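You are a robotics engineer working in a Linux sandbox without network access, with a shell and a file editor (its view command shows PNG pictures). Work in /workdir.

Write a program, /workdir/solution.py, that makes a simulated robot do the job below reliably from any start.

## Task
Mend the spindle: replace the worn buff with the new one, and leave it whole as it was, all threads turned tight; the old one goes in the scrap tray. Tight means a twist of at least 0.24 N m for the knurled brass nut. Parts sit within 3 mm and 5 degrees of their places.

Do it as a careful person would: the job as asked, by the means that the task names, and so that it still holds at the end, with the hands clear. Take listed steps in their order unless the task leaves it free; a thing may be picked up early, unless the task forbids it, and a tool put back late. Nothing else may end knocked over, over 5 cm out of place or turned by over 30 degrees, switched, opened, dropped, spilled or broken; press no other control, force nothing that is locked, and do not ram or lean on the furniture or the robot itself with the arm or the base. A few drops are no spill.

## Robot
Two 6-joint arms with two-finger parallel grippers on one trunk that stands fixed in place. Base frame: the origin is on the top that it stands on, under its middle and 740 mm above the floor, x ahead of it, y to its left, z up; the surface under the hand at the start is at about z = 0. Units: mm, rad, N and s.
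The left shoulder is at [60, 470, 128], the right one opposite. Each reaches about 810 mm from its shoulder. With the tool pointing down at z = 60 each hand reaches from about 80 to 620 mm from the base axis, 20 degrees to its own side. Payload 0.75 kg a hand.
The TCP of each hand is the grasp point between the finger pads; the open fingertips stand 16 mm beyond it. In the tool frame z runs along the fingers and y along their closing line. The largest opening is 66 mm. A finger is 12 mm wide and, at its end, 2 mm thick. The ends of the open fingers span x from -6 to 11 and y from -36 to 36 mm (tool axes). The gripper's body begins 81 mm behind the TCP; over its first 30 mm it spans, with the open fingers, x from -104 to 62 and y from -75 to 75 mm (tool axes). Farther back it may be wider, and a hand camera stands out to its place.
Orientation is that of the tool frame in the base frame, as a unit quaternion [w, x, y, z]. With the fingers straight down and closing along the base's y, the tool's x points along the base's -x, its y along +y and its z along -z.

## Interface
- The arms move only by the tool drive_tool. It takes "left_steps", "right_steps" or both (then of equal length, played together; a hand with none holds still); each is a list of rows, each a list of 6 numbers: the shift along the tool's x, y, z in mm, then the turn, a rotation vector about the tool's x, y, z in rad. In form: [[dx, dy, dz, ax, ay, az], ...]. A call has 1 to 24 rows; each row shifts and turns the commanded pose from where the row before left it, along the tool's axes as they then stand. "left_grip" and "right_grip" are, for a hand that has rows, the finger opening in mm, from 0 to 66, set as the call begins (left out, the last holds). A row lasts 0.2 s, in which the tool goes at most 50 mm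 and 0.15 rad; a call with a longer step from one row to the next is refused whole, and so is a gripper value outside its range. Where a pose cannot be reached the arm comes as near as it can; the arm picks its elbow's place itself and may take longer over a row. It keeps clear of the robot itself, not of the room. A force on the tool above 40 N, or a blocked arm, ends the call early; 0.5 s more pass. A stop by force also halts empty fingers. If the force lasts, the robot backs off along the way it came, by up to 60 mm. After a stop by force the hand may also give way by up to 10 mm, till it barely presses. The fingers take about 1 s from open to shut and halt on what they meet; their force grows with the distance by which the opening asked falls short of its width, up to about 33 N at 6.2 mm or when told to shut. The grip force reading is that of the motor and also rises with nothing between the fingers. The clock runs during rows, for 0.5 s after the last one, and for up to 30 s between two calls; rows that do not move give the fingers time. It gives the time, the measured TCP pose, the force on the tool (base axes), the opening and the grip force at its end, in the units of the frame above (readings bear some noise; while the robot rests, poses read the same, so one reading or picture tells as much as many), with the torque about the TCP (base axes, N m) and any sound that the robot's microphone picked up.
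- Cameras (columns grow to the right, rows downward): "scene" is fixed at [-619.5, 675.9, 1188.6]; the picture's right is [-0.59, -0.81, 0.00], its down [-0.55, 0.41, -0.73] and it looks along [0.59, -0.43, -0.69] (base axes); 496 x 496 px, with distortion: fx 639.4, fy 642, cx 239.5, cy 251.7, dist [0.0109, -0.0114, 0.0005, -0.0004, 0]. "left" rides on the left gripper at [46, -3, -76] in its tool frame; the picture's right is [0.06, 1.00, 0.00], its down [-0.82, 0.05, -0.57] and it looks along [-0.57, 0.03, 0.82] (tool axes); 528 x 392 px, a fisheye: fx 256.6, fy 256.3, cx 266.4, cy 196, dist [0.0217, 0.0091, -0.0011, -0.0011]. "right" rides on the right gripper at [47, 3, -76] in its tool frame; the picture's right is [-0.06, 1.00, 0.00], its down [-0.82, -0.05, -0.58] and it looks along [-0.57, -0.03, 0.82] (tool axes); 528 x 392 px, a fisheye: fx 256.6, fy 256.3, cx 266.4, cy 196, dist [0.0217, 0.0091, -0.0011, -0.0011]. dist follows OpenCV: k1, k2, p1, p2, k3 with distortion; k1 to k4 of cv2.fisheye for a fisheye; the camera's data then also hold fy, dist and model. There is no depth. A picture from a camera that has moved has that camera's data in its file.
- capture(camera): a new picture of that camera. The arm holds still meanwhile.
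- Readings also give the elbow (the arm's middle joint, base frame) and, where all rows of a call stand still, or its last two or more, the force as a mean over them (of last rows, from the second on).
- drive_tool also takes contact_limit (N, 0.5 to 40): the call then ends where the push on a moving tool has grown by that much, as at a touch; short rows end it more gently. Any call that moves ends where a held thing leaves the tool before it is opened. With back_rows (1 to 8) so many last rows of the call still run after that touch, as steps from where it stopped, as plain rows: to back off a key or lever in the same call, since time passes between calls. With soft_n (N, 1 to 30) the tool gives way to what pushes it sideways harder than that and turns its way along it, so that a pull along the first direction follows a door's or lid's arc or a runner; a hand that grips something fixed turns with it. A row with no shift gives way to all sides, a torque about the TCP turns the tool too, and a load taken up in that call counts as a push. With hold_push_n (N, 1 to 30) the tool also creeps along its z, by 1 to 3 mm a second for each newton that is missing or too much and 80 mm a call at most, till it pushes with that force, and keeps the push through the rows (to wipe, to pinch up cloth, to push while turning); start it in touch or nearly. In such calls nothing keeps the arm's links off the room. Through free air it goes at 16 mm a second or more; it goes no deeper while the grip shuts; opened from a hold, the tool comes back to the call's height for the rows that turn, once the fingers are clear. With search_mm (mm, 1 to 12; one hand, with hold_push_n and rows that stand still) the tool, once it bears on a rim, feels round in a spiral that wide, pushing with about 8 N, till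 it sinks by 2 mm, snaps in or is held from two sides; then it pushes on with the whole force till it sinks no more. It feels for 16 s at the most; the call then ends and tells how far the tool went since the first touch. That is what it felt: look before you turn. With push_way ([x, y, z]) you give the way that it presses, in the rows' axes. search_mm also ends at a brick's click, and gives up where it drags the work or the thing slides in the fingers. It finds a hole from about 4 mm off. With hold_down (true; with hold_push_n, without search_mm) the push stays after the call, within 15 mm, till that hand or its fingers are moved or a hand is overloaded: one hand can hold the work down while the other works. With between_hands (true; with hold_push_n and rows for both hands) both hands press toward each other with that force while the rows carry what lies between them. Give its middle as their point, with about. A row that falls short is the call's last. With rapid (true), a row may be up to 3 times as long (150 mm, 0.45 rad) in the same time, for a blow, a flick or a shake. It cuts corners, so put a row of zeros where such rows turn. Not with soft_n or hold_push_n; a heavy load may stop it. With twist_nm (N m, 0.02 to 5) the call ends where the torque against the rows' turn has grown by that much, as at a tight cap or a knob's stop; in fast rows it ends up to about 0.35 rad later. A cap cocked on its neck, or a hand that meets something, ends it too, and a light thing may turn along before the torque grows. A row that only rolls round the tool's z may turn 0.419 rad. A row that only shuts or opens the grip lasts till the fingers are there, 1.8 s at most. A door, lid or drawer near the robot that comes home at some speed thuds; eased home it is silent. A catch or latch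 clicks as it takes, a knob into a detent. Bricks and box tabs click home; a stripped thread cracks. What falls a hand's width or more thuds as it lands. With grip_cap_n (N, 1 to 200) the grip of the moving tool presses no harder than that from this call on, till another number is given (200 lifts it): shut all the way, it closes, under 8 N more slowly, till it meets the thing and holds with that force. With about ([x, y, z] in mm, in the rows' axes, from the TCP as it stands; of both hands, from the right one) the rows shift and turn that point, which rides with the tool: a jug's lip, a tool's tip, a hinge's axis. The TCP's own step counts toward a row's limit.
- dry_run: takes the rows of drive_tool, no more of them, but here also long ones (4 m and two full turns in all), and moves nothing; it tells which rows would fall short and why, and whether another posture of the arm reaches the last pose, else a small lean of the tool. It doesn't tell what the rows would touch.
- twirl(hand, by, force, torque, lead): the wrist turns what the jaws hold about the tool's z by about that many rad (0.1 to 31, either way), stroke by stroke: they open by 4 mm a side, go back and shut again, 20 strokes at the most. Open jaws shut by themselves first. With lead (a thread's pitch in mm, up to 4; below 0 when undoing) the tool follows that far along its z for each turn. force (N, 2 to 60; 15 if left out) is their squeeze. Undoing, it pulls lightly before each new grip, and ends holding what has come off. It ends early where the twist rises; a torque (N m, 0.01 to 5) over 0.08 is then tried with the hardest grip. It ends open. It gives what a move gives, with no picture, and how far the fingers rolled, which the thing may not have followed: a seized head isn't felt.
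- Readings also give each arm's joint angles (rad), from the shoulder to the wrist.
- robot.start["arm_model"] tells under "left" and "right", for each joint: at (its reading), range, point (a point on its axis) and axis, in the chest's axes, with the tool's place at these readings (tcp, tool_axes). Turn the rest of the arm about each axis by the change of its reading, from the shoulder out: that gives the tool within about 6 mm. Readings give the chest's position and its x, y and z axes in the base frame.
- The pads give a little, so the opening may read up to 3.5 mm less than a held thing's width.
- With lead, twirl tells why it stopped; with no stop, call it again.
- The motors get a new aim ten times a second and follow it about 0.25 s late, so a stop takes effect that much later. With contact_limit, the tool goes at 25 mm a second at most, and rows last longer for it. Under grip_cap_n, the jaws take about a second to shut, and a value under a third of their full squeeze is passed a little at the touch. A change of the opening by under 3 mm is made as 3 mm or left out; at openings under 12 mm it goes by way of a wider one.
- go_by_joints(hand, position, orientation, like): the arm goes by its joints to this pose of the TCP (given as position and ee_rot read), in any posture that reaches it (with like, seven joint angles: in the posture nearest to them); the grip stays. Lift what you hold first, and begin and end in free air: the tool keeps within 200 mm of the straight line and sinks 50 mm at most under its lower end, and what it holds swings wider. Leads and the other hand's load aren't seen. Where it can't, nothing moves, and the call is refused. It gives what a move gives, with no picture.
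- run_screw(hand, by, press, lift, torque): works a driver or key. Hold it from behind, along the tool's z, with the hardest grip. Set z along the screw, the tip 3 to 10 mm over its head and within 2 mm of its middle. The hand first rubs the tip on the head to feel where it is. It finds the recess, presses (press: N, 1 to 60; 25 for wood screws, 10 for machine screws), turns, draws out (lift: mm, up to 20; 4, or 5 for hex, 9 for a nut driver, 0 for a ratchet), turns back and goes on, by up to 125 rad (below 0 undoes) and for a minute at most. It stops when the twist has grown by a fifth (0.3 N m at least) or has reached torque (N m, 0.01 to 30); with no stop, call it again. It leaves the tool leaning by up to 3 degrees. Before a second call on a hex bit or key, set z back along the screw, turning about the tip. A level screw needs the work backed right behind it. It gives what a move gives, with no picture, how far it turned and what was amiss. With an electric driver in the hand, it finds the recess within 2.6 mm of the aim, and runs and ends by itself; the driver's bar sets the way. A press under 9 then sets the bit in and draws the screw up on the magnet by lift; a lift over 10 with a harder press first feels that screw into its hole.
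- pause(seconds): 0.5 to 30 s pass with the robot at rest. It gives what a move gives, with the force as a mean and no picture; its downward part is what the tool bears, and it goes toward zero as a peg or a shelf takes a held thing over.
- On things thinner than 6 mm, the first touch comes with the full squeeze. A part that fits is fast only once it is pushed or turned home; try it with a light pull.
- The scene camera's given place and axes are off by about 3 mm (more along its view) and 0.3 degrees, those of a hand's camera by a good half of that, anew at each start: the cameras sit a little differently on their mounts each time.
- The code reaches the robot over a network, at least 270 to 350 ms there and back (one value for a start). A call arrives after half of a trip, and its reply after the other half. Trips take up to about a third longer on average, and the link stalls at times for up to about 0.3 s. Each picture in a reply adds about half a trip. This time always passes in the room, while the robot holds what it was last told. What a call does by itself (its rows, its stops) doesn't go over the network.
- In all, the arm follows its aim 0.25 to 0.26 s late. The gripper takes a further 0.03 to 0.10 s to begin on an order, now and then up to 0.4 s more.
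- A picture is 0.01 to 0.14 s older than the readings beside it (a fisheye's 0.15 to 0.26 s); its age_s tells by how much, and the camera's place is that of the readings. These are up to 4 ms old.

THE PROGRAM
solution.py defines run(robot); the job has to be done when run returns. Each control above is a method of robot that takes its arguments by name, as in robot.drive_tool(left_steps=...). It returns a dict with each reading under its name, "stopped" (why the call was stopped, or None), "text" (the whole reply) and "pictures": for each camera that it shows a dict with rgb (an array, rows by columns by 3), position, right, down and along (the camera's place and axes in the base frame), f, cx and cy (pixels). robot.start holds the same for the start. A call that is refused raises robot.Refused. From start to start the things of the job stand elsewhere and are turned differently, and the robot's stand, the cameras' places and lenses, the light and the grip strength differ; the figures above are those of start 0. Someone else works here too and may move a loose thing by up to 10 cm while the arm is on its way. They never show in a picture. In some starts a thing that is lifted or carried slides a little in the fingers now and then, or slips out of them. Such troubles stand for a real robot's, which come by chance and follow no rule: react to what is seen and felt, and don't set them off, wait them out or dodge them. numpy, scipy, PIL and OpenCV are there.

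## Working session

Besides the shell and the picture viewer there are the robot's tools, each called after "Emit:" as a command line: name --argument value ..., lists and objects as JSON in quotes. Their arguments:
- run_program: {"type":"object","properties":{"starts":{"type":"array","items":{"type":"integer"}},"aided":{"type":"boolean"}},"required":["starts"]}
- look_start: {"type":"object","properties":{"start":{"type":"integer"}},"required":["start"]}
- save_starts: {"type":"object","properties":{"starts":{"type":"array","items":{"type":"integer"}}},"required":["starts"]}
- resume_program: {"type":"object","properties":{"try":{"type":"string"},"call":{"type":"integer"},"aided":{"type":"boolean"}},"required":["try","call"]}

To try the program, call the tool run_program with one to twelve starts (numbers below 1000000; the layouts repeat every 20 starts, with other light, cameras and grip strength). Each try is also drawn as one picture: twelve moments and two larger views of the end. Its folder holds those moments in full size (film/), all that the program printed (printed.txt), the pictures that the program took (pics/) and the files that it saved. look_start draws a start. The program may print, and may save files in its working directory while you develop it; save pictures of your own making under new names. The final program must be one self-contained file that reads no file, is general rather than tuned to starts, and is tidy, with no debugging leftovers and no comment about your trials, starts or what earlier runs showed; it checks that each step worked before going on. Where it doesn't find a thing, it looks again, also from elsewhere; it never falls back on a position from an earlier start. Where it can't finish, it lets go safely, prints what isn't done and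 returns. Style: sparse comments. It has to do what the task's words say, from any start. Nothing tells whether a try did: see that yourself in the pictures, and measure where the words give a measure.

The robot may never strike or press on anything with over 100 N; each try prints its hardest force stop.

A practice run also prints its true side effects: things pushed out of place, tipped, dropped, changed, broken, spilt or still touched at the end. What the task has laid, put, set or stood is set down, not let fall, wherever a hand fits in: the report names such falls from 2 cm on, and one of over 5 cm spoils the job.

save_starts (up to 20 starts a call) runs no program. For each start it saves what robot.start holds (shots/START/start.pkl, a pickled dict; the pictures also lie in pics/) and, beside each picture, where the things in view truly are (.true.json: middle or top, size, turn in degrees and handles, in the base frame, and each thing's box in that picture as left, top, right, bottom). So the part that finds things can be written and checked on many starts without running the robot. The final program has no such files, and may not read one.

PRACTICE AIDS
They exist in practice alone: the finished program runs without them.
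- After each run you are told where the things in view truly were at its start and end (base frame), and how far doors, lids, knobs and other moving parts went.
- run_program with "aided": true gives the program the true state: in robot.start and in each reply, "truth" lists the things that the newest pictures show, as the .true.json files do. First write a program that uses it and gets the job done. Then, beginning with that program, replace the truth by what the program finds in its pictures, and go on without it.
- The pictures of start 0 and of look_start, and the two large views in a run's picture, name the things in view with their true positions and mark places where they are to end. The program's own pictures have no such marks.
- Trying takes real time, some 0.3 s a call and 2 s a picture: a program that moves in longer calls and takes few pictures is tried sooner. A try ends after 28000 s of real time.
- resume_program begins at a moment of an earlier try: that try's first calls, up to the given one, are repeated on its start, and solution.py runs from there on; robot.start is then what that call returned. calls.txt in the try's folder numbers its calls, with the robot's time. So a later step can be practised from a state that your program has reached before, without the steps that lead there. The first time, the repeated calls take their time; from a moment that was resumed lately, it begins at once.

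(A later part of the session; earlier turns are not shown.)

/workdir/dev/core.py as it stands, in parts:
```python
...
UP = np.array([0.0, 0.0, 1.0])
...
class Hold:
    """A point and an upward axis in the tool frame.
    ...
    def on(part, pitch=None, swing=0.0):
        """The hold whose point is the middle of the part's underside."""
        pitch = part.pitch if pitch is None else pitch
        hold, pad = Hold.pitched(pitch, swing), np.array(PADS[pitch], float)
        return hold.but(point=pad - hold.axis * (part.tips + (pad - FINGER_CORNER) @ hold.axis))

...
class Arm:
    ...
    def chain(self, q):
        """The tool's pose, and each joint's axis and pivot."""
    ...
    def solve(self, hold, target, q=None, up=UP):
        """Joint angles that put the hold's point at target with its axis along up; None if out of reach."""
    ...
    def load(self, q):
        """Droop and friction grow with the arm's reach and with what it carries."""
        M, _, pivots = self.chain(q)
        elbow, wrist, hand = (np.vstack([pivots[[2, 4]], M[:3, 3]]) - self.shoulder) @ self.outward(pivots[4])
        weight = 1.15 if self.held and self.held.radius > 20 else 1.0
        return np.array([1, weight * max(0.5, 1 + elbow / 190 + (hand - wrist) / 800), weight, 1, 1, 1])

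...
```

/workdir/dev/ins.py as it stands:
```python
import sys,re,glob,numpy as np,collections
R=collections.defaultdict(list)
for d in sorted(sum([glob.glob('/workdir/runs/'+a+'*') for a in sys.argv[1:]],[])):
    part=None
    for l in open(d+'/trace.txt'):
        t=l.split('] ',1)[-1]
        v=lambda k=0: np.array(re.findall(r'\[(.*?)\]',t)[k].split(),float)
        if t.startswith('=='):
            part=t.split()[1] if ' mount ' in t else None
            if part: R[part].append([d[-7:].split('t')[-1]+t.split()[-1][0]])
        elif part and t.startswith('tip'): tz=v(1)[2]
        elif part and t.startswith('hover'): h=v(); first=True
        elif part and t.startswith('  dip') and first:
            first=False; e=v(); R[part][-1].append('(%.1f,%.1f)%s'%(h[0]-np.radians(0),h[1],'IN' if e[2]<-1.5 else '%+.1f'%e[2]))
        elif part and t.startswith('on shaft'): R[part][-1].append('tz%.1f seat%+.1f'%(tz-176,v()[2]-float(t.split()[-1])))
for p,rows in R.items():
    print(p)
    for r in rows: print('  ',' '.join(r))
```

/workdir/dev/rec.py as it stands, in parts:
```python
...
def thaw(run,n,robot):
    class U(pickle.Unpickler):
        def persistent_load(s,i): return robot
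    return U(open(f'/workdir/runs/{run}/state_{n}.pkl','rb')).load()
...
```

Emit:
run_program --starts '[21,22,23,24,25,27,28,30,31,32,33,34]' --aided true

```text
start 21: the program ran to its end; ended at 733 s after 348 calls; force stops 0; side effects: none; picture: runs/026_start21/film.png
truly, at the start (base frame, mm): buff middle [123.0, 247.0, 16.0], turned -32.0 degrees; round horsehair brush middle [260.0, 0.0, 88.0], turned -90.0 degrees; felt burnisher middle [260.0, 0.0, 134.0], turned -90.0 degrees; clamping flange middle [260.0, 0.0, 155.0], turned -90.0 degrees; knurled brass nut middle [260.0, 0.0, 170.0], turned -90.0 degrees; worn buff middle [260.0, 0.0, 56.0], turned -90.0 degrees; scrap tray top [270.0, -330.0, 4.0], turned -90.0 degrees; scrap tray middle [270.0, -330.0, 18.0], turned -90.0 degrees; leaflet middle [518.0, 300.0, 133.0], turned -106.0 degrees
truly, at the end (base frame, mm): buff middle [260.0, 0.0, 56.0], turned -26.0 degrees; round horsehair brush middle [286.0, 199.0, 25.0], turned -64.0 degrees; spindle spacer middle [69.0, 150.0, 8.0], turned -111.0 degrees; felt burnisher middle [131.0, 77.0, 14.0], turned -101.0 degrees; clamping flange middle [287.0, 238.0, 7.0], turned -67.0 degrees; knurled brass nut middle [127.0, 211.0, 8.0], turned 175.0 degrees; worn buff middle [271.0, -325.0, 20.0], turned -123.0 degrees; scrap tray top [270.0, -330.0, 4.0], turned -90.0 degrees; scrap tray middle [270.0, -330.0, 18.0], turned -90.0 degrees; leaflet middle [518.0, 300.0, 133.0], turned -106.0 degrees
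the brush slipped out of the fingers
the brush slipped out of the fingers
Stopped: the brush was not found.
Not done: mount the brush, mount the spacer, mount the burnisher, mount the flange, mount the nut, tighten the nut

start 22: the program ran to its end; ended at 899 s after 441 calls; force stops 1, the hardest at 43 N; side effects: none; picture: runs/026_start22/film.png
truly, at the start (base frame, mm): buff middle [248.0, 324.0, 16.0], turned -81.0 degrees; round horsehair brush middle [210.0, 50.0, 88.0], turned -90.0 degrees; felt burnisher middle [210.0, 50.0, 134.0], turned -90.0 degrees; clamping flange middle [210.0, 50.0, 155.0], turned -90.0 degrees; knurled brass nut middle [210.0, 50.0, 170.0], turned -90.0 degrees; worn buff middle [210.0, 50.0, 56.0], turned -90.0 degrees; scrap tray top [220.0, -280.0, 4.0], turned -90.0 degrees; leaflet middle [503.0, 218.0, 133.0], turned -105.0 degrees; scrap tray middle [220.0, -280.0, 18.0], turned -90.0 degrees
truly, at the end (base frame, mm): buff middle [210.0, 50.0, 56.0], turned -114.0 degrees; round horsehair brush middle [210.0, 50.0, 88.0], turned -93.0 degrees; felt burnisher middle [210.0, 50.0, 134.0], turned -94.0 degrees; clamping flange middle [210.0, 50.0, 155.0], turned -95.0 degrees; knurled brass nut middle [210.0, 50.0, 170.0], turned 116.0 degrees; worn buff middle [211.0, -270.0, 20.0], turned -109.0 degrees; scrap tray top [220.0, -280.0, 4.0], turned -90.0 degrees; scrap tray middle [220.0, -280.0, 18.0], turned -90.0 degrees; leaflet middle [503.0, 218.0, 133.0], turned -105.0 degrees

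start 23: the program ran to its end; ended at 845 s after 433 calls; force stops 0; side effects: none; picture: runs/026_start23/film.png
truly, at the start (base frame, mm): buff middle [171.0, 326.0, 16.0], turned -114.0 degrees; round horsehair brush middle [260.0, 100.0, 88.0], turned -90.0 degrees; felt burnisher middle [260.0, 100.0, 134.0], turned -90.0 degrees; clamping flange middle [260.0, 100.0, 155.0], turned -90.0 degrees; knurled brass nut middle [260.0, 100.0, 170.0], turned -90.0 degrees; worn buff middle [260.0, 100.0, 56.0], turned -90.0 degrees; scrap tray top [270.0, -230.0, 4.0], turned -90.0 degrees; scrap tray middle [270.0, -230.0, 18.0], turned -90.0 degrees; leaflet middle [452.0, 461.0, 133.0], turned -105.0 degrees
truly, at the end (base frame, mm): buff middle [260.0, 100.0, 56.0], turned -125.0 degrees; round horsehair brush middle [260.0, 100.0, 88.0], turned -18.0 degrees; felt burnisher middle [260.0, 100.0, 134.0], turned -84.0 degrees; clamping flange middle [260.0, 100.0, 155.0], turned -84.0 degrees; knurled brass nut middle [260.0, 99.0, 170.0], turned -84.0 degrees; worn buff middle [282.0, -232.0, 20.0], turned -112.0 degrees; scrap tray top [270.0, -230.0, 4.0], turned -90.0 degrees; leaflet middle [452.0, 461.0, 133.0], turned -105.0 degrees; scrap tray middle [270.0, -230.0, 18.0], turned -90.0 degrees
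the nut slipped out of the fingers
Stopped: the nut does not sit on its seat.
Not done: mount the nut, tighten the nut

start 24: the program ran to its end; ended at 985 s after 486 calls; force stops 0; side effects: none; picture: runs/026_start24/film.png
truly, at the start (base frame, mm): buff middle [175.0, 236.0, 16.0], turned 46.0 degrees; round horsehair brush middle [310.0, 100.0, 88.0], turned -90.0 degrees; felt burnisher middle [310.0, 100.0, 134.0], turned -90.0 degrees; clamping flange middle [310.0, 100.0, 155.0], turned -90.0 degrees; knurled brass nut middle [310.0, 100.0, 170.0], turned -90.0 degrees; worn buff middle [310.0, 100.0, 56.0], turned -90.0 degrees; scrap tray top [320.0, -230.0, 4.0], turned -90.0 degrees; scrap tray middle [320.0, -230.0, 18.0], turned -90.0 degrees; leaflet middle [488.0, 500.0, 133.0], turned -95.0 degrees
truly, at the end (base frame, mm): buff middle [310.0, 100.0, 56.0], turned 55.0 degrees; round horsehair brush middle [310.0, 100.0, 88.0], turned -78.0 degrees; felt burnisher middle [310.0, 100.0, 134.0], turned -89.0 degrees; clamping flange middle [310.0, 100.0, 155.0], turned -90.0 degrees; knurled brass nut middle [310.0, 100.0, 170.0], turned 142.0 degrees; worn buff middle [327.0, -232.0, 20.0], turned -112.0 degrees; scrap tray top [320.0, -230.0, 4.0], turned -90.0 degrees; leaflet middle [488.0, 500.0, 133.0], turned -95.0 degrees; scrap tray middle [320.0, -230.0, 18.0], turned -90.0 degrees
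the nut slipped out of the fingers

start 25: the program ran to its end; ended at 933 s after 468 calls; force stops 1, the hardest at 55 N; side effects: none; picture: runs/026_start25/film.png
truly, at the start (base frame, mm): buff middle [204.0, 346.0, 16.0], turned -75.0 degrees; round horsehair brush middle [210.0, 50.0, 88.0], turned -90.0 degrees; felt burnisher middle [210.0, 50.0, 134.0], turned -90.0 degrees; clamping flange middle [210.0, 50.0, 155.0], turned -90.0 degrees; knurled brass nut middle [210.0, 50.0, 170.0], turned -90.0 degrees; worn buff middle [210.0, 50.0, 56.0], turned -90.0 degrees; scrap tray top [220.0, -280.0, 4.0], turned -90.0 degrees; leaflet middle [431.0, 444.0, 133.0], turned -79.0 degrees; scrap tray middle [220.0, -280.0, 18.0], turned -90.0 degrees
truly, at the end (base frame, mm): buff middle [210.0, 50.0, 56.0], turned -98.0 degrees; round horsehair brush middle [210.0, 50.0, 88.0], turned -92.0 degrees; felt burnisher middle [210.0, 50.0, 134.0], turned -93.0 degrees; clamping flange middle [210.0, 50.0, 155.0], turned -94.0 degrees; knurled brass nut middle [210.0, 50.0, 170.0], turned 175.0 degrees; worn buff middle [228.0, -280.0, 20.0], turned -116.0 degrees; scrap tray top [220.0, -280.0, 4.0], turned -90.0 degrees; leaflet middle [431.0, 444.0, 133.0], turned -79.0 degrees; scrap tray middle [220.0, -280.0, 18.0], turned -90.0 degrees
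the new buff slipped out of the fingers

start 27: the program ran to its end; ended at 52 s after 24 calls; force stops 0; side effects: none; picture: runs/026_start27/film.png
truly, at the start (base frame, mm): buff middle [335.0, 142.0, 16.0], turned -19.0 degrees; round horsehair brush middle [310.0, 0.0, 88.0], turned -90.0 degrees; felt burnisher middle [310.0, 0.0, 134.0], turned -90.0 degrees; clamping flange middle [310.0, 0.0, 155.0], turned -90.0 degrees; knurled brass nut middle [310.0, 0.0, 170.0], turned -90.0 degrees; worn buff middle [310.0, 0.0, 56.0], turned -90.0 degrees; scrap tray top [320.0, -330.0, 4.0], turned -90.0 degrees; scrap tray middle [320.0, -330.0, 18.0], turned -90.0 degrees; leaflet middle [555.0, 266.0, 133.0], turned -78.0 degrees
truly, at the end (base frame, mm): buff middle [335.0, 142.0, 16.0], turned -19.0 degrees; round horsehair brush middle [310.0, 0.0, 88.0], turned -90.0 degrees; felt burnisher middle [310.0, 0.0, 134.0], turned -90.0 degrees; clamping flange middle [310.0, 0.0, 155.0], turned -90.0 degrees; knurled brass nut middle [310.0, 0.0, 170.0], turned -90.0 degrees; worn buff middle [310.0, 0.0, 56.0], turned -90.0 degrees; scrap tray top [320.0, -330.0, 4.0], turned -90.0 degrees; scrap tray middle [320.0, -330.0, 18.0], turned -90.0 degrees; leaflet middle [555.0, 266.0, 133.0], turned -78.0 degrees
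Stopped: the left hand cannot reach [302.   5. 192.].
Not done: park the nut, park the flange, park the burnisher, park the spacer, park the brush, scrap the worn buff, mount the new buff, mount the brush, mount the spacer, mount the burnisher, mount the flange, mount the nut, tighten the nut

start 28: the program ran to its end; ended at 873 s after 429 calls; force stops 1, the hardest at 45 N; side effects: none; picture: runs/026_start28/film.png
truly, at the start (base frame, mm): buff middle [202.0, 342.0, 16.0], turned -151.0 degrees; round horsehair brush middle [160.0, 150.0, 88.0], turned -90.0 degrees; felt burnisher middle [160.0, 150.0, 134.0], turned -90.0 degrees; clamping flange middle [160.0, 150.0, 155.0], turned -90.0 degrees; knurled brass nut middle [160.0, 150.0, 170.0], turned -90.0 degrees; worn buff middle [160.0, 150.0, 56.0], turned -90.0 degrees; scrap tray top [170.0, -180.0, 4.0], turned -90.0 degrees; leaflet middle [439.0, 477.0, 133.0], turned -79.0 degrees; scrap tray middle [170.0, -180.0, 18.0], turned -90.0 degrees
truly, at the end (base frame, mm): buff middle [160.0, 150.0, 56.0], turned 175.0 degrees; round horsehair brush middle [160.0, 150.0, 88.0], turned -97.0 degrees; spindle spacer middle [160.0, 150.0, 112.0], turned -97.0 degrees; felt burnisher middle [160.0, 150.0, 134.0], turned -97.0 degrees; clamping flange middle [160.0, 150.0, 155.0], turned -98.0 degrees; knurled brass nut middle [160.0, 150.0, 170.0], turned 172.0 degrees; worn buff middle [177.0, -179.0, 20.0], turned -103.0 degrees; scrap tray top [170.0, -180.0, 4.0], turned -90.0 degrees; leaflet middle [439.0, 477.0, 133.0], turned -79.0 degrees; scrap tray middle [170.0, -180.0, 18.0], turned -90.0 degrees

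start 30: the program ran to its end; ended at 948 s after 476 calls; force stops 0; side effects: none; picture: runs/026_start30/film.png
truly, at the start (base frame, mm): buff middle [313.0, 266.0, 16.0], turned 67.0 degrees; round horsehair brush middle [310.0, 0.0, 88.0], turned -90.0 degrees; felt burnisher middle [310.0, 0.0, 134.0], turned -90.0 degrees; clamping flange middle [310.0, 0.0, 155.0], turned -90.0 degrees; knurled brass nut middle [310.0, 0.0, 170.0], turned -90.0 degrees; worn buff middle [310.0, 0.0, 56.0], turned -90.0 degrees; scrap tray top [320.0, -330.0, 4.0], turned -90.0 degrees; scrap tray middle [320.0, -330.0, 18.0], turned -90.0 degrees; leaflet middle [571.0, 333.0, 133.0], turned -105.0 degrees
truly, at the end (base frame, mm): buff middle [310.0, 0.0, 56.0], turned 45.0 degrees; round horsehair brush middle [310.0, 0.0, 88.0], turned -80.0 degrees; felt burnisher middle [310.0, 0.0, 134.0], turned -83.0 degrees; clamping flange middle [310.0, 0.0, 155.0], turned -82.0 degrees; knurled brass nut middle [310.0, 0.0, 170.0], turned 120.0 degrees; worn buff middle [319.0, -331.0, 20.0], turned -128.0 degrees; scrap tray top [320.0, -330.0, 4.0], turned -90.0 degrees; scrap tray middle [320.0, -330.0, 18.0], turned -90.0 degrees; leaflet middle [571.0, 333.0, 133.0], turned -105.0 degrees

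start 31: the program ran to its end; ended at 945 s after 462 calls; force stops 0; side effects: none; picture: runs/026_start31/film.png
truly, at the start (base frame, mm): buff middle [157.0, 118.0, 16.0], turned 70.0 degrees; round horsehair brush middle [310.0, 50.0, 88.0], turned -90.0 degrees; felt burnisher middle [310.0, 50.0, 134.0], turned -90.0 degrees; clamping flange middle [310.0, 50.0, 155.0], turned -90.0 degrees; knurled brass nut middle [310.0, 50.0, 170.0], turned -90.0 degrees; worn buff middle [310.0, 50.0, 56.0], turned -90.0 degrees; scrap tray top [320.0, -280.0, 4.0], turned -90.0 degrees; scrap tray middle [320.0, -280.0, 18.0], turned -90.0 degrees; leaflet middle [562.0, 315.0, 133.0], turned -98.0 degrees
truly, at the end (base frame, mm): buff middle [310.0, 50.0, 56.0], turned 86.0 degrees; round horsehair brush middle [310.0, 50.0, 88.0], turned -81.0 degrees; felt burnisher middle [310.0, 50.0, 134.0], turned -87.0 degrees; clamping flange middle [310.0, 50.0, 155.0], turned -82.0 degrees; knurled brass nut middle [310.0, 50.0, 170.0], turned 170.0 degrees; worn buff middle [316.0, -282.0, 20.0], turned -116.0 degrees; scrap tray top [320.0, -280.0, 4.0], turned -90.0 degrees; scrap tray middle [320.0, -280.0, 18.0], turned -90.0 degrees; leaflet middle [562.0, 315.0, 133.0], turned -98.0 degrees

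start 32: the program ran to its end; ended at 914 s after 456 calls; force stops 1, the hardest at 48 N; side effects: none; picture: runs/026_start32/film.png
truly, at the start (base frame, mm): buff middle [148.0, 265.0, 16.0], turned -91.0 degrees; round horsehair brush middle [210.0, 50.0, 88.0], turned -90.0 degrees; felt burnisher middle [210.0, 50.0, 134.0], turned -90.0 degrees; clamping flange middle [210.0, 50.0, 155.0], turned -90.0 degrees; knurled brass nut middle [210.0, 50.0, 170.0], turned -90.0 degrees; worn buff middle [210.0, 50.0, 56.0], turned -90.0 degrees; scrap tray top [220.0, -280.0, 4.0], turned -90.0 degrees; leaflet middle [536.0, 228.0, 133.0], turned -89.0 degrees; scrap tray middle [220.0, -280.0, 18.0], turned -90.0 degrees
truly, at the end (base frame, mm): buff middle [210.0, 50.0, 56.0], turned -94.0 degrees; round horsehair brush middle [210.0, 50.0, 88.0], turned -94.0 degrees; felt burnisher middle [210.0, 50.0, 134.0], turned -94.0 degrees; clamping flange middle [210.0, 50.0, 155.0], turned -95.0 degrees; knurled brass nut middle [210.0, 50.0, 170.0], turned 168.0 degrees; worn buff middle [219.0, -280.0, 20.0], turned -113.0 degrees; scrap tray top [220.0, -280.0, 4.0], turned -90.0 degrees; scrap tray middle [220.0, -280.0, 18.0], turned -90.0 degrees; leaflet middle [536.0, 228.0, 133.0], turned -89.0 degrees

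start 33: the program ran to its end; ended at 879 s after 435 calls; force stops 0; side effects: none; picture: runs/026_start33/film.png
truly, at the start (base frame, mm): buff middle [183.0, 257.0, 16.0], turned 169.0 degrees; round horsehair brush middle [260.0, 100.0, 88.0], turned -90.0 degrees; felt burnisher middle [260.0, 100.0, 134.0], turned -90.0 degrees; clamping flange middle [260.0, 100.0, 155.0], turned -90.0 degrees; knurled brass nut middle [260.0, 100.0, 170.0], turned -90.0 degrees; worn buff middle [260.0, 100.0, 56.0], turned -90.0 degrees; scrap tray top [270.0, -230.0, 4.0], turned -90.0 degrees; scrap tray middle [270.0, -230.0, 18.0], turned -90.0 degrees; leaflet middle [446.0, 482.0, 133.0], turned -104.0 degrees
truly, at the end (base frame, mm): buff middle [260.0, 100.0, 56.0], turned 168.0 degrees; round horsehair brush middle [260.0, 100.0, 88.0], turned -82.0 degrees; felt burnisher middle [260.0, 100.0, 134.0], turned -86.0 degrees; clamping flange middle [260.0, 100.0, 155.0], turned -83.0 degrees; knurled brass nut middle [260.0, 100.0, 170.0], turned 142.0 degrees; worn buff middle [273.0, -230.0, 20.0], turned -110.0 degrees; scrap tray top [270.0, -230.0, 4.0], turned -90.0 degrees; leaflet middle [446.0, 482.0, 133.0], turned -104.0 degrees; scrap tray middle [270.0, -230.0, 18.0], turned -90.0 degrees

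start 34: the program ran to its end; ended at 959 s after 465 calls; force stops 1, the hardest at 45 N; side effects: none; picture: runs/026_start34/film.png
truly, at the start (base frame, mm): buff middle [156.0, 197.0, 16.0], turned 118.0 degrees; round horsehair brush middle [210.0, 50.0, 88.0], turned -90.0 degrees; felt burnisher middle [210.0, 50.0, 134.0], turned -90.0 degrees; clamping flange middle [210.0, 50.0, 155.0], turned -90.0 degrees; knurled brass nut middle [210.0, 50.0, 170.0], turned -90.0 degrees; worn buff middle [210.0, 50.0, 56.0], turned -90.0 degrees; scrap tray top [220.0, -280.0, 4.0], turned -90.0 degrees; scrap tray middle [220.0, -280.0, 18.0], turned -90.0 degrees; leaflet middle [520.0, 318.0, 133.0], turned -91.0 degrees
truly, at the end (base frame, mm): buff middle [210.0, 50.0, 56.0], turned 127.0 degrees; round horsehair brush middle [210.0, 50.0, 88.0], turned -94.0 degrees; felt burnisher middle [210.0, 50.0, 134.0], turned -96.0 degrees; clamping flange middle [210.0, 50.0, 155.0], turned -96.0 degrees; knurled brass nut middle [210.0, 50.0, 170.0], turned 171.0 degrees; worn buff middle [236.0, -284.0, 20.0], turned -115.0 degrees; scrap tray top [220.0, -280.0, 4.0], turned -90.0 degrees; leaflet middle [520.0, 318.0, 133.0], turned -91.0 degrees; scrap tray middle [220.0, -280.0, 18.0], turned -90.0 degrees
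```

```bash
cd /workdir; python3 dev/sum.py 026
```

```text
026_start21: newPl nutPl....... flaPl burPl spaPl bruPl worSr[strays 79] newMl+ bruMl[#267 the held thing left the tool; the commanded] SLIPPED@268[found@278 [-3  5 -4]] bruMl[#291 the held thing left the tool; the commanded] SLIPPED@292[found@308 [ -32 -177   29]] bruMl[left 20 deg -1.0 cost 37] @344 FAILED the brush was not found [('run', 965), ('finish', 969), ('bring', 981), ('fetch', 1007), ('pick', 1290), ('find', 1095)] END 732s
026_start22: newPl nutPl....... flaPl burPl spaPl bruPl worSr newMl++ bruMl+ spaMl+[#299 the force on the tool passed its limit at 43] burMl+ flaMl+ nutMl+ TIGHTEN@385......!FF END 899s
026_start23: newPl nutPl.......[h@80 s0.93 4mm 1deg][#81 the held thing left the tool; the commanded] SLIPPED@82[found@88 [-56 184  -5]] nutPl flaPl burPl spaPl bruPl worSr[h@215 s0.68 3mm 0deg] newMl++ bruMl[found@277 [-40  38  -4]][left 20 deg -1.0 cost 8]+ spaMl++ burMl++ flaMl+ nutMl+ @429 FAILED the nut does not sit on its seat [('run', 965), ('finish', 969), ('bring', 982), ('mount', 1462)] END 845s
026_start24: nutPl....... flaPl burPl spaPl bruPl worSr newMl+ bruMl++ spaMl+ burMl+ flaMl+ nutMl[#371 the held thing left the tool; the commanded] SLIPPED@372[found@378 [39 75 -4]] nutMl+ TIGHTEN@429......!FF END 985s
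026_start25: newPl[#33 the held thing left the tool; the commanded] SLIPPED@34[#39 the force on the tool passed its limit at 55][found@44 [-1  0  3]] newPl nutPl....... flaPl burPl spaPl bruPl worSr newMl++ bruMl+ spaMl+ burMl+ flaMl+ nutMl+ TIGHTEN@410......!FF END 933s
026_start27: nutPl @20 FAILED the left hand cannot reach [302.   5. 192.] [('run', 965), ('finish', 969), ('bring', 981), ('fetch', 1005), ('unscrew', 1483), ('travel', 1270), ('move', 790)] END 52s
026_start28: newPl nutPl....... flaPl[h@102 s0.87 4mm 1deg] burPl spaPl bruPl worSr newMl++[#239 the force on the tool passed its limit at 45] bruMl+ spaMl+ burMl+ flaMl+ nutMl+ TIGHTEN@372......!FF END 873s
026_start30: nutPl....... flaPl burPl spaPl bruPl worSr newMl[found@198 [-14   1  -3]]+[h@226 s0.77 3mm 9deg]++ bruMl+ spaMl++ burMl++ flaMl+ nutMl+ TIGHTEN@408......!FF END 948s
026_start31: nutPl....... flaPl burPl spaPl bruPl worSr newMl+++++ bruMl+ spaMl++ burMl[found@328 [-9 74 -2]]+ flaMl+ nutMl+ TIGHTEN@404......!FF END 944s
026_start32: newPl nutPl....... flaPl burPl spaPl bruPl[h@167 s0.70 5mm 1deg] worSr newMl+ bruMl+[#261 the force on the tool passed its limit at 48] spaMl++ burMl++ flaMl[h@357 s0.69 3mm 0deg]+ nutMl+ TIGHTEN@395......!FF END 914s
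026_start33: newPl nutPl....... flaPl burPl spaPl bruPl worSr newMl+ bruMl++ spaMl+ burMl+ flaMl+ nutMl+ TIGHTEN@381......!FF END 879s
026_start34: nutPl....... flaPl burPl spaPl bruPl worSr newMl++[#241 the force on the tool passed its limit at 45] bruMl+ spaMl++++ burMl+ flaMl+ nutMl+ TIGHTEN@410......!FF END 959s
```

```bash
cd /workdir
awk '/^\[26[0-9] /,/^\[31[0-9] /' runs/026_start21/trace.txt | grep -v -E "confirm|poise" | cut -c1-190 | head -40; awk '$1>=262 && $1<=312' runs/026_start21/truth.txt | sed 's/; tray.*//; s/leaflet[^;]*//' | grep -o -E "^[0-9]+|brush [^;]*" | tr '\n' ' ' | cut -c1-1500
```

```text
[265 563s] at [-0.23  0.05  0.75] tilt [ 0.1 -0.1] gap 62.1 F [-2. -0. -0.] M [-0.05 -0.06 -0.02] q6 0.01
[266 565s] grip brush 36.1 33.0
[267 567s]   # drive_tool stopped in row 7 (left hand): the held thing left the tool; the commanded pose is now the  []
[268 568s] == slipped
[274 581s] on shaft brush 0.20/372 [-0.23  0.37 71.9 ] hand [-0.59 -2.12 16.26] exp 72.0
[278 591s] found brush [271.97 356.75  -3.76] off by [-3.2   5.   -3.76]
[278 591s] == brush mount left
[279 591s] way left 20 deg 0.0 cost 0
[286 604s] at [0.74 0.07 0.01] tilt [-0. -0.] gap 62.6 F [-0.  0. -2.] M [ 0.02 -0.06 -0.05] q6 0.00
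[287 606s] grip brush 36.1 32.1
[289 609s] held brush 0.76/355 [ 0.62  0.29 -0.3 ] [-0.44  0.47  0.16] gap 36.1
[291 616s]   # drive_tool stopped in row 8 (left hand): the held thing left the tool; the commanded pose is now the  ['heard: thud']
[292 617s] == slipped
[297 625s] on shaft brush 0.21/392 [-0.09 -0.06 71.63] hand [-0.91  0.6  23.91] exp 72.0
[308 649s] found brush [271.05  -2.73  29.31] off by [ -31.87 -176.57   29.31]
[308 649s] == brush mount left
[309 649s] way left 20 deg -1.0 cost 37
262 brush [264, 347, 16] t0 264 brush [264, 347, 16] t0 274 brush [263, 350, 16] t0 278 brush [263, 350, 16] t0 283 brush [263, 350, 16] t0 285 brush [263, 350, 16] t0 289 brush [266, 349, 43] t1 297 brush [286, 199, 25] t12 300 brush [286, 199, 25] t12 302 brush [286, 199, 25] t12 304 brush [286, 199, 25] t12 306 brush [286, 199, 25] t12 308 brush [286, 199, 25] t12 
```

```bash
cd /workdir && awk '/^\[7[6-9] /,/^\[10[0-9] /' runs/026_start23/trace.txt | cut -c1-190 | head -30; grep -o -E "^[0-9]+|nut [^;]*" runs/026_start23/truth.txt | paste -sd' ' | sed 's/\([0-9]*\) nut/\n\1 nut/g' | cut -d' ' -f1-6 | awk '$1>76' | uniq -f1 | head -20; tail -12 runs/026_start23/trace.txt | cut -c1-190; echo; tail -8 runs/026_start27/trace.txt | cut -c1-190
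```

```text
80 nut [260, 100, 194] t2
86 nut [205, 284, 8] t180
101 nut [207, 283, 33] t180
103 nut [196, 259, 203] t180
105 nut [194, 261, 24] t175
110 nut [195, 259, 8] t180
414 nut [196, 257, 34] t180
417 nut [293, 114, 200] t180
429 nut [260, 99, 170] t180
[417 814s] tip 0.56 [ 0.  0. -0.] [  0.32   0.43 175.6 ]
[418 817s]    poise [-1.12  0.82] 10.9 1.6
[419 819s]    poise [ 0.14 -0.85] 4.9 0.3
[420 821s]    poise [ 0.04 -0.65] 4.9 0.3
[421 823s]    poise [ 0.13 -0.74] 5.0 0.3
[422 825s]    poise [ 0.02 -0.63] 5.1 0.3
[423 826s]    poise [-0.25 -0.07] 4.9 0.5
[423 826s] hover [-0.93  0.23  3.86] tilt [-1.1  0.3] gap 32.6 F [ 0.  1. -2.] M [ 0.04 -0.02  0.01] q6 -0.00
[424 829s]   dip [ 0.29 -0.88 -4.84] tilt [0.1 0.5] gap 32.6 F [ 1. -1. -0.] M [-0.    0.02  0.02] q6 -0.00
[429 835s] on shaft nut 0.51/116 [ -0.86   0.28 165.39] hand [-0.14 -1.34 17.93] exp 172.0
[429 835s] FAILED the nut does not sit on its seat [('run', 965), ('finish', 969), ('bring', 982), ('mount', 1462)]
[433 845s] END

[14 26s] spot left [155.  25.   0.] room 22
[14 26s] spot right [155. -15.   0.] room 22
[14 26s] == nut park left
[16 34s] sight 0.84/1083 [4.89 4.95 0.91] q45 [-0.03  1.58] 0
[18 38s] sight 0.78/1330 [1.78 2.09 1.48] q45 [0.   0.53] 0
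[20 42s] sight 0.83/959 [0.09 0.04 0.09] q45 [-0.03  1.2 ] 0
[20 42s] FAILED the left hand cannot reach [302.   5. 192.] [('run', 965), ('finish', 969), ('bring', 981), ('fetch', 1005), ('unscrew', 1483), ('travel', 1270), ('move', 790)]
[24 52s] END
```

```bash
cd /workdir && awk '/^\[3[1-9] /,/^\[46 /' runs/026_start25/trace.txt | cut -c1-170 | head -14; for x in 22:299 28:239 32:261 34:241; do s=${x%:*}; n=${x#*:}; grep -B2 -A3 "^\[$n " runs/026_start$s/trace.txt | grep -v poise | cut -c1-150; echo; done; python3 - <<'E'
import pickle,numpy as np
s,c=pickle.load(open('/workdir/runs/026_start25/calls.pkl','rb'))
print(s['arm_model']['left']['range'])
for i in range(31,41):
    n,k,r=c[i]
    print(i+1,n,len(k.get('left_steps',[])),r.get('left_position'),r.get('left_finger_gap'),r.get('stopped'))
E
```

```text
[32 59s] held new buff 0.83/228 [-0.21 -0.09  1.4 ] [-0.21  0.71  0.  ] gap 38.0
[32 59s] spot left [145. 180.   0.] room 22
[33 62s]   # drive_tool stopped in row 6 (left hand): the held thing left the tool; the commanded pose is now the  []
[34 63s] == slipped
[39 74s]   # drive_tool stopped in row 6 (left hand): the force on the tool passed its limit at 55 N (the readings []
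[41 75s] on shaft new buff 0.36/131 [-0.13 -0.47 37.87] hand [ 2.08 -2.41 75.15] exp 40.0
[44 82s] confirm new buff 0.97/272 wood 1.00 [-0.07  0.24  3.37] z 3.4 tilt 0.6 tone [ 0.29 -0.15  0.23]
[44 82s] found new buff [205.48 329.6    3.37] off by [-0.72 -0.41  3.37]
[44 82s] == new buff park left
[45 82s] way left 0 deg 0.0 cost 4
[49 90s] confirm new buff 0.88/292 wood 1.00 [-0.14  0.8  -1.34] z 2.0 tilt 1.3 tone [ 0.23 -0.15  0.24]
[51 93s] confirm new buff 0.81/268 wood 1.00 [-0.05 -0.02 -0.78] z 1.3 tilt 1.2 tone [ 0.15 -0.16  0.25]
[52 96s] at [ 0.65 -0.69 -0.07] tilt [-0.1 -0.1] gap 61.9 F [ 3. -0. -2.] M [-0.01 -0.04  0.02] q6 0.00
[53 97s] grip new buff 37.0 33.2
[297 609s]   dip [-1.36  0.11 -2.3 ] tilt [ 0.5 -0. ] gap 25.0 F [-0. -0. -2.] M [ 0.03 -0.07  0.  ] q6 -0.01
[298 611s]   dip [-1.35  0.   -3.27] tilt [ 0.6 -0. ] gap 25.0 F [-0.  0.  0.] M [0.02 0.04 0.02] q6 -0.01
[299 614s]   # drive_tool stopped in row 11 (left hand): the force on the tool passed its limit at 43 N (the reading []
[300 615s] lowered [ 0.62 -0.08 55.49] tilt [-2.9 -0.2] gap 25.0 F [ 2.  1. -2.] M [ 0.02 -0.09  0.01] q6 -0.00
[301 619s] lowered [ 0.97 -0.06  3.99] tilt [-0.8 -0.2] gap 25.0 F [ 2.  1. -4.] M [-0.02 -0.25 -0.02] q6 0.00
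[305 623s] on shaft spacer 0.91/94 [  0.41  -0.34 104.48] hand [-0.5   1.52 22.78] exp 104.0

[237 486s]   dip [-1.35  0.38 -0.94] tilt [ 0.1 -0.2] gap 36.4 F [-2. -0. -2.] M [ 0.   -0.07  0.01] q6 0.11
[238 489s]   dip [-1.46  0.58 -4.18] tilt [ 0.8 -0.3] gap 36.4 F [-1. -1. -2.] M [ 0.03 -0.05 -0.01] q6 0.11
[239 491s]   # drive_tool stopped in row 8 (left hand): the force on the tool passed its limit at 45 N (the readings []
[240 492s] lowered [  0.8    0.05 111.93] tilt [-1.  -0.1] gap 36.4 F [-4.  0.  4.] M [-0.04  0.27 -0.02] q6 0.11
[242 499s] lowered [-0.79  5.26 -0.83] tilt [ 0.1 -0. ] gap 36.0 F [-6.  2.  4.] M [0.01 0.07 0.01] q6 -0.01
[246 504s] on shaft new buff 0.65/280 [ 1.55  1.74 39.63] hand [ 3.16 -1.76 16.02] exp 40.0

[259 517s]   dip [ 0.11  0.33 -2.23] tilt [ 0.1 -0.1] gap 36.3 F [ 1. -1. -0.] M [-0.04  0.06  0.02] q6 0.00
[260 519s]   dip [ 0.6   0.22 -4.23] tilt [ 0.2 -0.1] gap 36.3 F [-1. -1. -1.] M [-0.02  0.02 -0.01] q6 0.00
[261 522s]   # drive_tool stopped in row 11 (left hand): the force on the tool passed its limit at 48 N (the reading []
[262 523s] lowered [ 1.67 -0.33 86.47] tilt [-3.4 -0. ] gap 36.3 F [-0. -0. -1.] M [-0.    0.02 -0.09] q6 0.00
[263 528s] lowered [ 0.37 -1.02  0.48] tilt [-0.4  0.2] gap 36.3 F [-2. -0.  4.] M [-0.03  0.14  0.02] q6 -0.00
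[267 533s] on shaft brush 0.63/377 [-0.58  0.65 72.27] hand [-1.25 -3.96 15.15] exp 72.0

[239 497s]   dip [-0.69 -0.49 -0.26] tilt [0.1 0.3] gap 38.5 F [-1. -1. -0.] M [-0.02  0.12  0.02] q6 0.05
[240 500s]   dip [-0.87 -0.85 -4.58] tilt [0.8 0.5] gap 38.5 F [ 1.  0. -0.] M [0.02 0.09 0.03] q6 0.06
[241 503s]   # drive_tool stopped in row 11 (left hand): the force on the tool passed its limit at 45 N (the reading []
[242 504s] lowered [  3.37  -0.96 106.86] tilt [-2.2  0. ] gap 37.0 F [ 1. -1.  0.] M [-0.01  0.01  0.  ] q6 0.05
[244 511s] lowered [ 2.39 -1.12  1.71] tilt [-0.9  0.2] gap 37.0 F [ 5. -0. -4.] M [-0.2  -0.22 -0.02] q6 0.06
[248 516s] on shaft new buff 0.73/272 [-0.29  0.01 39.8 ] hand [ 0.63 -0.26 17.12] exp 40.0

[[-3.05433, 3.05433], [-1.81514, 1.22173], [0.0, 0.0], [0.03491, 3.10669], [-3.05433, 3.05433], [-1.8326, 2.19911], [-3.05433, 3.05433]]
32 capture 0 None None None
33 drive_tool 11 [200.6, 340.7, 185.3] 0.0 stopped in row 6 (left hand): the held thing left the tool; the commanded pose is now the measured one
34 go_by_joints 0 [200.6, 340.7, 185.4] 0.0 None
35 drive_tool 1 [200.6, 340.7, 185.4] 0.0 None
36 drive_tool 1 [200.7, 340.8, 185.4] 61.9 None
37 drive_tool 6 [199.9, 342.1, 229.1] 61.9 None
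38 drive_tool 17 [203.3, 50.7, 229.9] 61.9 None
39 drive_tool 9 [206.0, 48.7, 153.7] 61.9 stopped in row 6 (left hand): the force on the tool passed its limit at 55 N (the readings are from after the stop); the commanded pose is now the measured one
40 go_by_joints 0 [206.0, 48.9, 154.6] 61.9 None
41 capture 0 None None None
```

```bash
cd /workdir && python3 dev/ins.py 026 | cut -c1-150 | grep -v -E "^   [0-9]+[lr] \([-0-9.,]*\)IN"; python3 dev/ins.py 026 | grep -o -E "^[a-z]+|\([-0-9.,]*\)IN" | tr -d 'IN' | paste -sd' ' | cut -c1-1200
```

```text
new
   22l (-1.0,0.2)+0.3 (-1.1,-0.2)-0.3 tz-0.2 seat+0.3
   23l (-0.6,1.0)+0.7 (-1.9,0.1)IN tz-0.1 seat-0.3
   24l (-1.1,-0.5)-1.3 tz-0.7 seat+0.6
   25l (-0.9,-0.8)+1.1 (-1.6,0.0)IN tz0.0 seat-0.1
   28l (-1.0,0.1)+0.9 (-1.7,0.0)-0.9 tz0.0 seat-0.4
   30l (-0.7,-0.2)-0.2 (-1.0,-0.2)+1.0 (-1.2,-0.2)-0.7 tz-0.4 seat+0.0
   31l (-1.4,-0.4)+1.2 (-1.3,0.1)+1.5 (-2.1,0.8)+1.3 (-0.6,0.1)+1.8 (-3.3,-0.6)IN tz-0.6 seat+0.5
   34l (-0.6,0.0)+0.9 (-1.9,-0.5)-0.3 tz-0.1 seat-0.2
brush
   21l
   21l
   21l
   24l (-1.8,-1.6)+0.5 (-1.1,0.3)IN tz-0.2 seat+0.1
   33l (-0.7,-0.8)+0.4 (-1.0,0.1)IN tz-0.3 seat-0.1
spacer
   23l (-0.7,-0.1)+1.0 (-2.1,-0.2)IN tz-0.6 seat+0.4
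   30l (-1.1,0.2)+0.8 (-1.4,0.3)-0.9 tz-0.3 seat+0.3
   31l (-0.6,0.1)+1.4 (-1.8,-0.2)IN tz-0.4 seat+0.2
   32l (-0.1,-0.1)+1.3 (-2.1,0.0)IN tz-1.0 seat+0.7
   34l (-1.5,-0.4)+0.1 (-1.0,-0.3)+0.5 (-0.4,0.0)+0.6 (0.2,0.2)+0.3 tz-0.5 seat+0.5
burnisher
   23l (-0.6,-0.1)-0.1 (-0.8,-0.4)IN tz-0.7 seat+0.5
   24l (-1.0,-0.5)-0.6 tz0.1 seat+0.2
   30l (-0.6,0.1)+0.7 (-1.9,-0.2)-0.5 tz-1.1 seat+0.3
   32l (-1.8,-0.6)+1.7 (-2.1,0.5)IN tz0.1 seat+0.2
   33l (-1.0,0.1)-1.2 tz0.0 seat+0.3
flange
   24l (-1.3,-0.2)-1.3 tz0.0 seat+0.1
nut
   24l
new (-1.3,0.0) (-1.9,0.1) (-1.6,0.0) (-3.3,-0.6) (-1.0,0.3) (-1.0,0.2) brush (-0.9,-0.4) (-1.0,0.4) (-1.1,0.3) (-0.9,-0.0) (-1.1,0.1) (-1.0,1.0) (-0.2,-0.0) (-0.8,0.4) (-1.0,0.1) (-1.5,-0.1) spacer (-1.0,0.1) (-2.1,-0.2) (-0.9,0.5) (-1.8,0.5) (-0.9,0.2) (-1.8,-0.2) (-2.1,0.0) (-1.1,0.1) burnisher (-0.7,-0.1) (-0.8,-0.4) (-1.4,0.1) (-1.7,-0.2) (-1.2,-0.4) (-2.1,0.5) (-1.4,0.2) flange (-1.2,0.0) (-1.1,-0.1) (-1.1,-0.2) (-1.5,-0.4) (-0.8,-0.5) (-1.3,-0.1) (-0.7,-0.0) (-1.5,-0.2) (-1.4,0.2) nut (-1.6,-0.1) (-0.9,0.2) (-1.2,0.1) (-0.5,0.3) (-1.6,-0.5) (-0.5,0.0) (-1.1,-0.4) (-0.6,0.1) (-0.6,-0.3) (-0.9,-0.2)
```

```bash
cd /workdir
cat > dev/t21.py <<'E'
import sys; sys.path.insert(0,'/workdir/dev')
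import rec, core, numpy as np
from core import *
for run,n in (('026_start27',14),('026_start30',14)):
    j=rec.thaw(run,n,None)
    for a in j.arms:
        h=Hold.on(j.nut); out=[]
        for z in range(172,205,4):
            q=a.solve(h,j.foot+UP*z); out.append(None if q is None else round(q[2],2))
        print(run,a.side,j.foot.round(),a.error[:3].round(),out)
a=j.left
for q2 in (.33,.25,.2,.1): 
    q=np.array([0,0,q2,0,0,0.]); print(q2,np.linalg.norm(a.chain(q)[2][4]-a.chain(q)[2][1]))
E
python3 dev/t21.py; ls runs/026_start23/*.pkl | head -30 | xargs -n1 basename | paste -sd' '
```

```text
026_start27 left [302.   5.  -0.] [ 2. 15.  1.] [np.float64(0.54), np.float64(0.5), np.float64(0.46), np.float64(0.41), np.float64(0.34), None, None, None, None]
026_start27 right [302.   5.  -0.] [-8.  5.  0.] [np.float64(0.6), np.float64(0.57), np.float64(0.53), np.float64(0.49), np.float64(0.45), np.float64(0.39), None, None, None]
026_start30 left [292.   3.   0.] [-13.   6.   0.] [np.float64(0.59), np.float64(0.56), np.float64(0.52), np.float64(0.48), np.float64(0.44), np.float64(0.38), None, None, None]
026_start30 right [292.   3.   0.] [-9. -3.  0.] [np.float64(0.59), np.float64(0.56), np.float64(0.52), np.float64(0.48), np.float64(0.44), np.float64(0.38), None, None, None]
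0.33 604.4570624716328
0.25 605.5921452821586
0.2 605.809691534083
0.1 605.1091584928545
calls.pkl state_110.pkl state_132.pkl state_14.pkl state_153.pkl state_174.pkl state_194.pkl state_227.pkl state_267.pkl state_302.pkl state_337.pkl state_373.pkl state_400.pkl state_41.pkl state_82.pkl state_88.pkl
```

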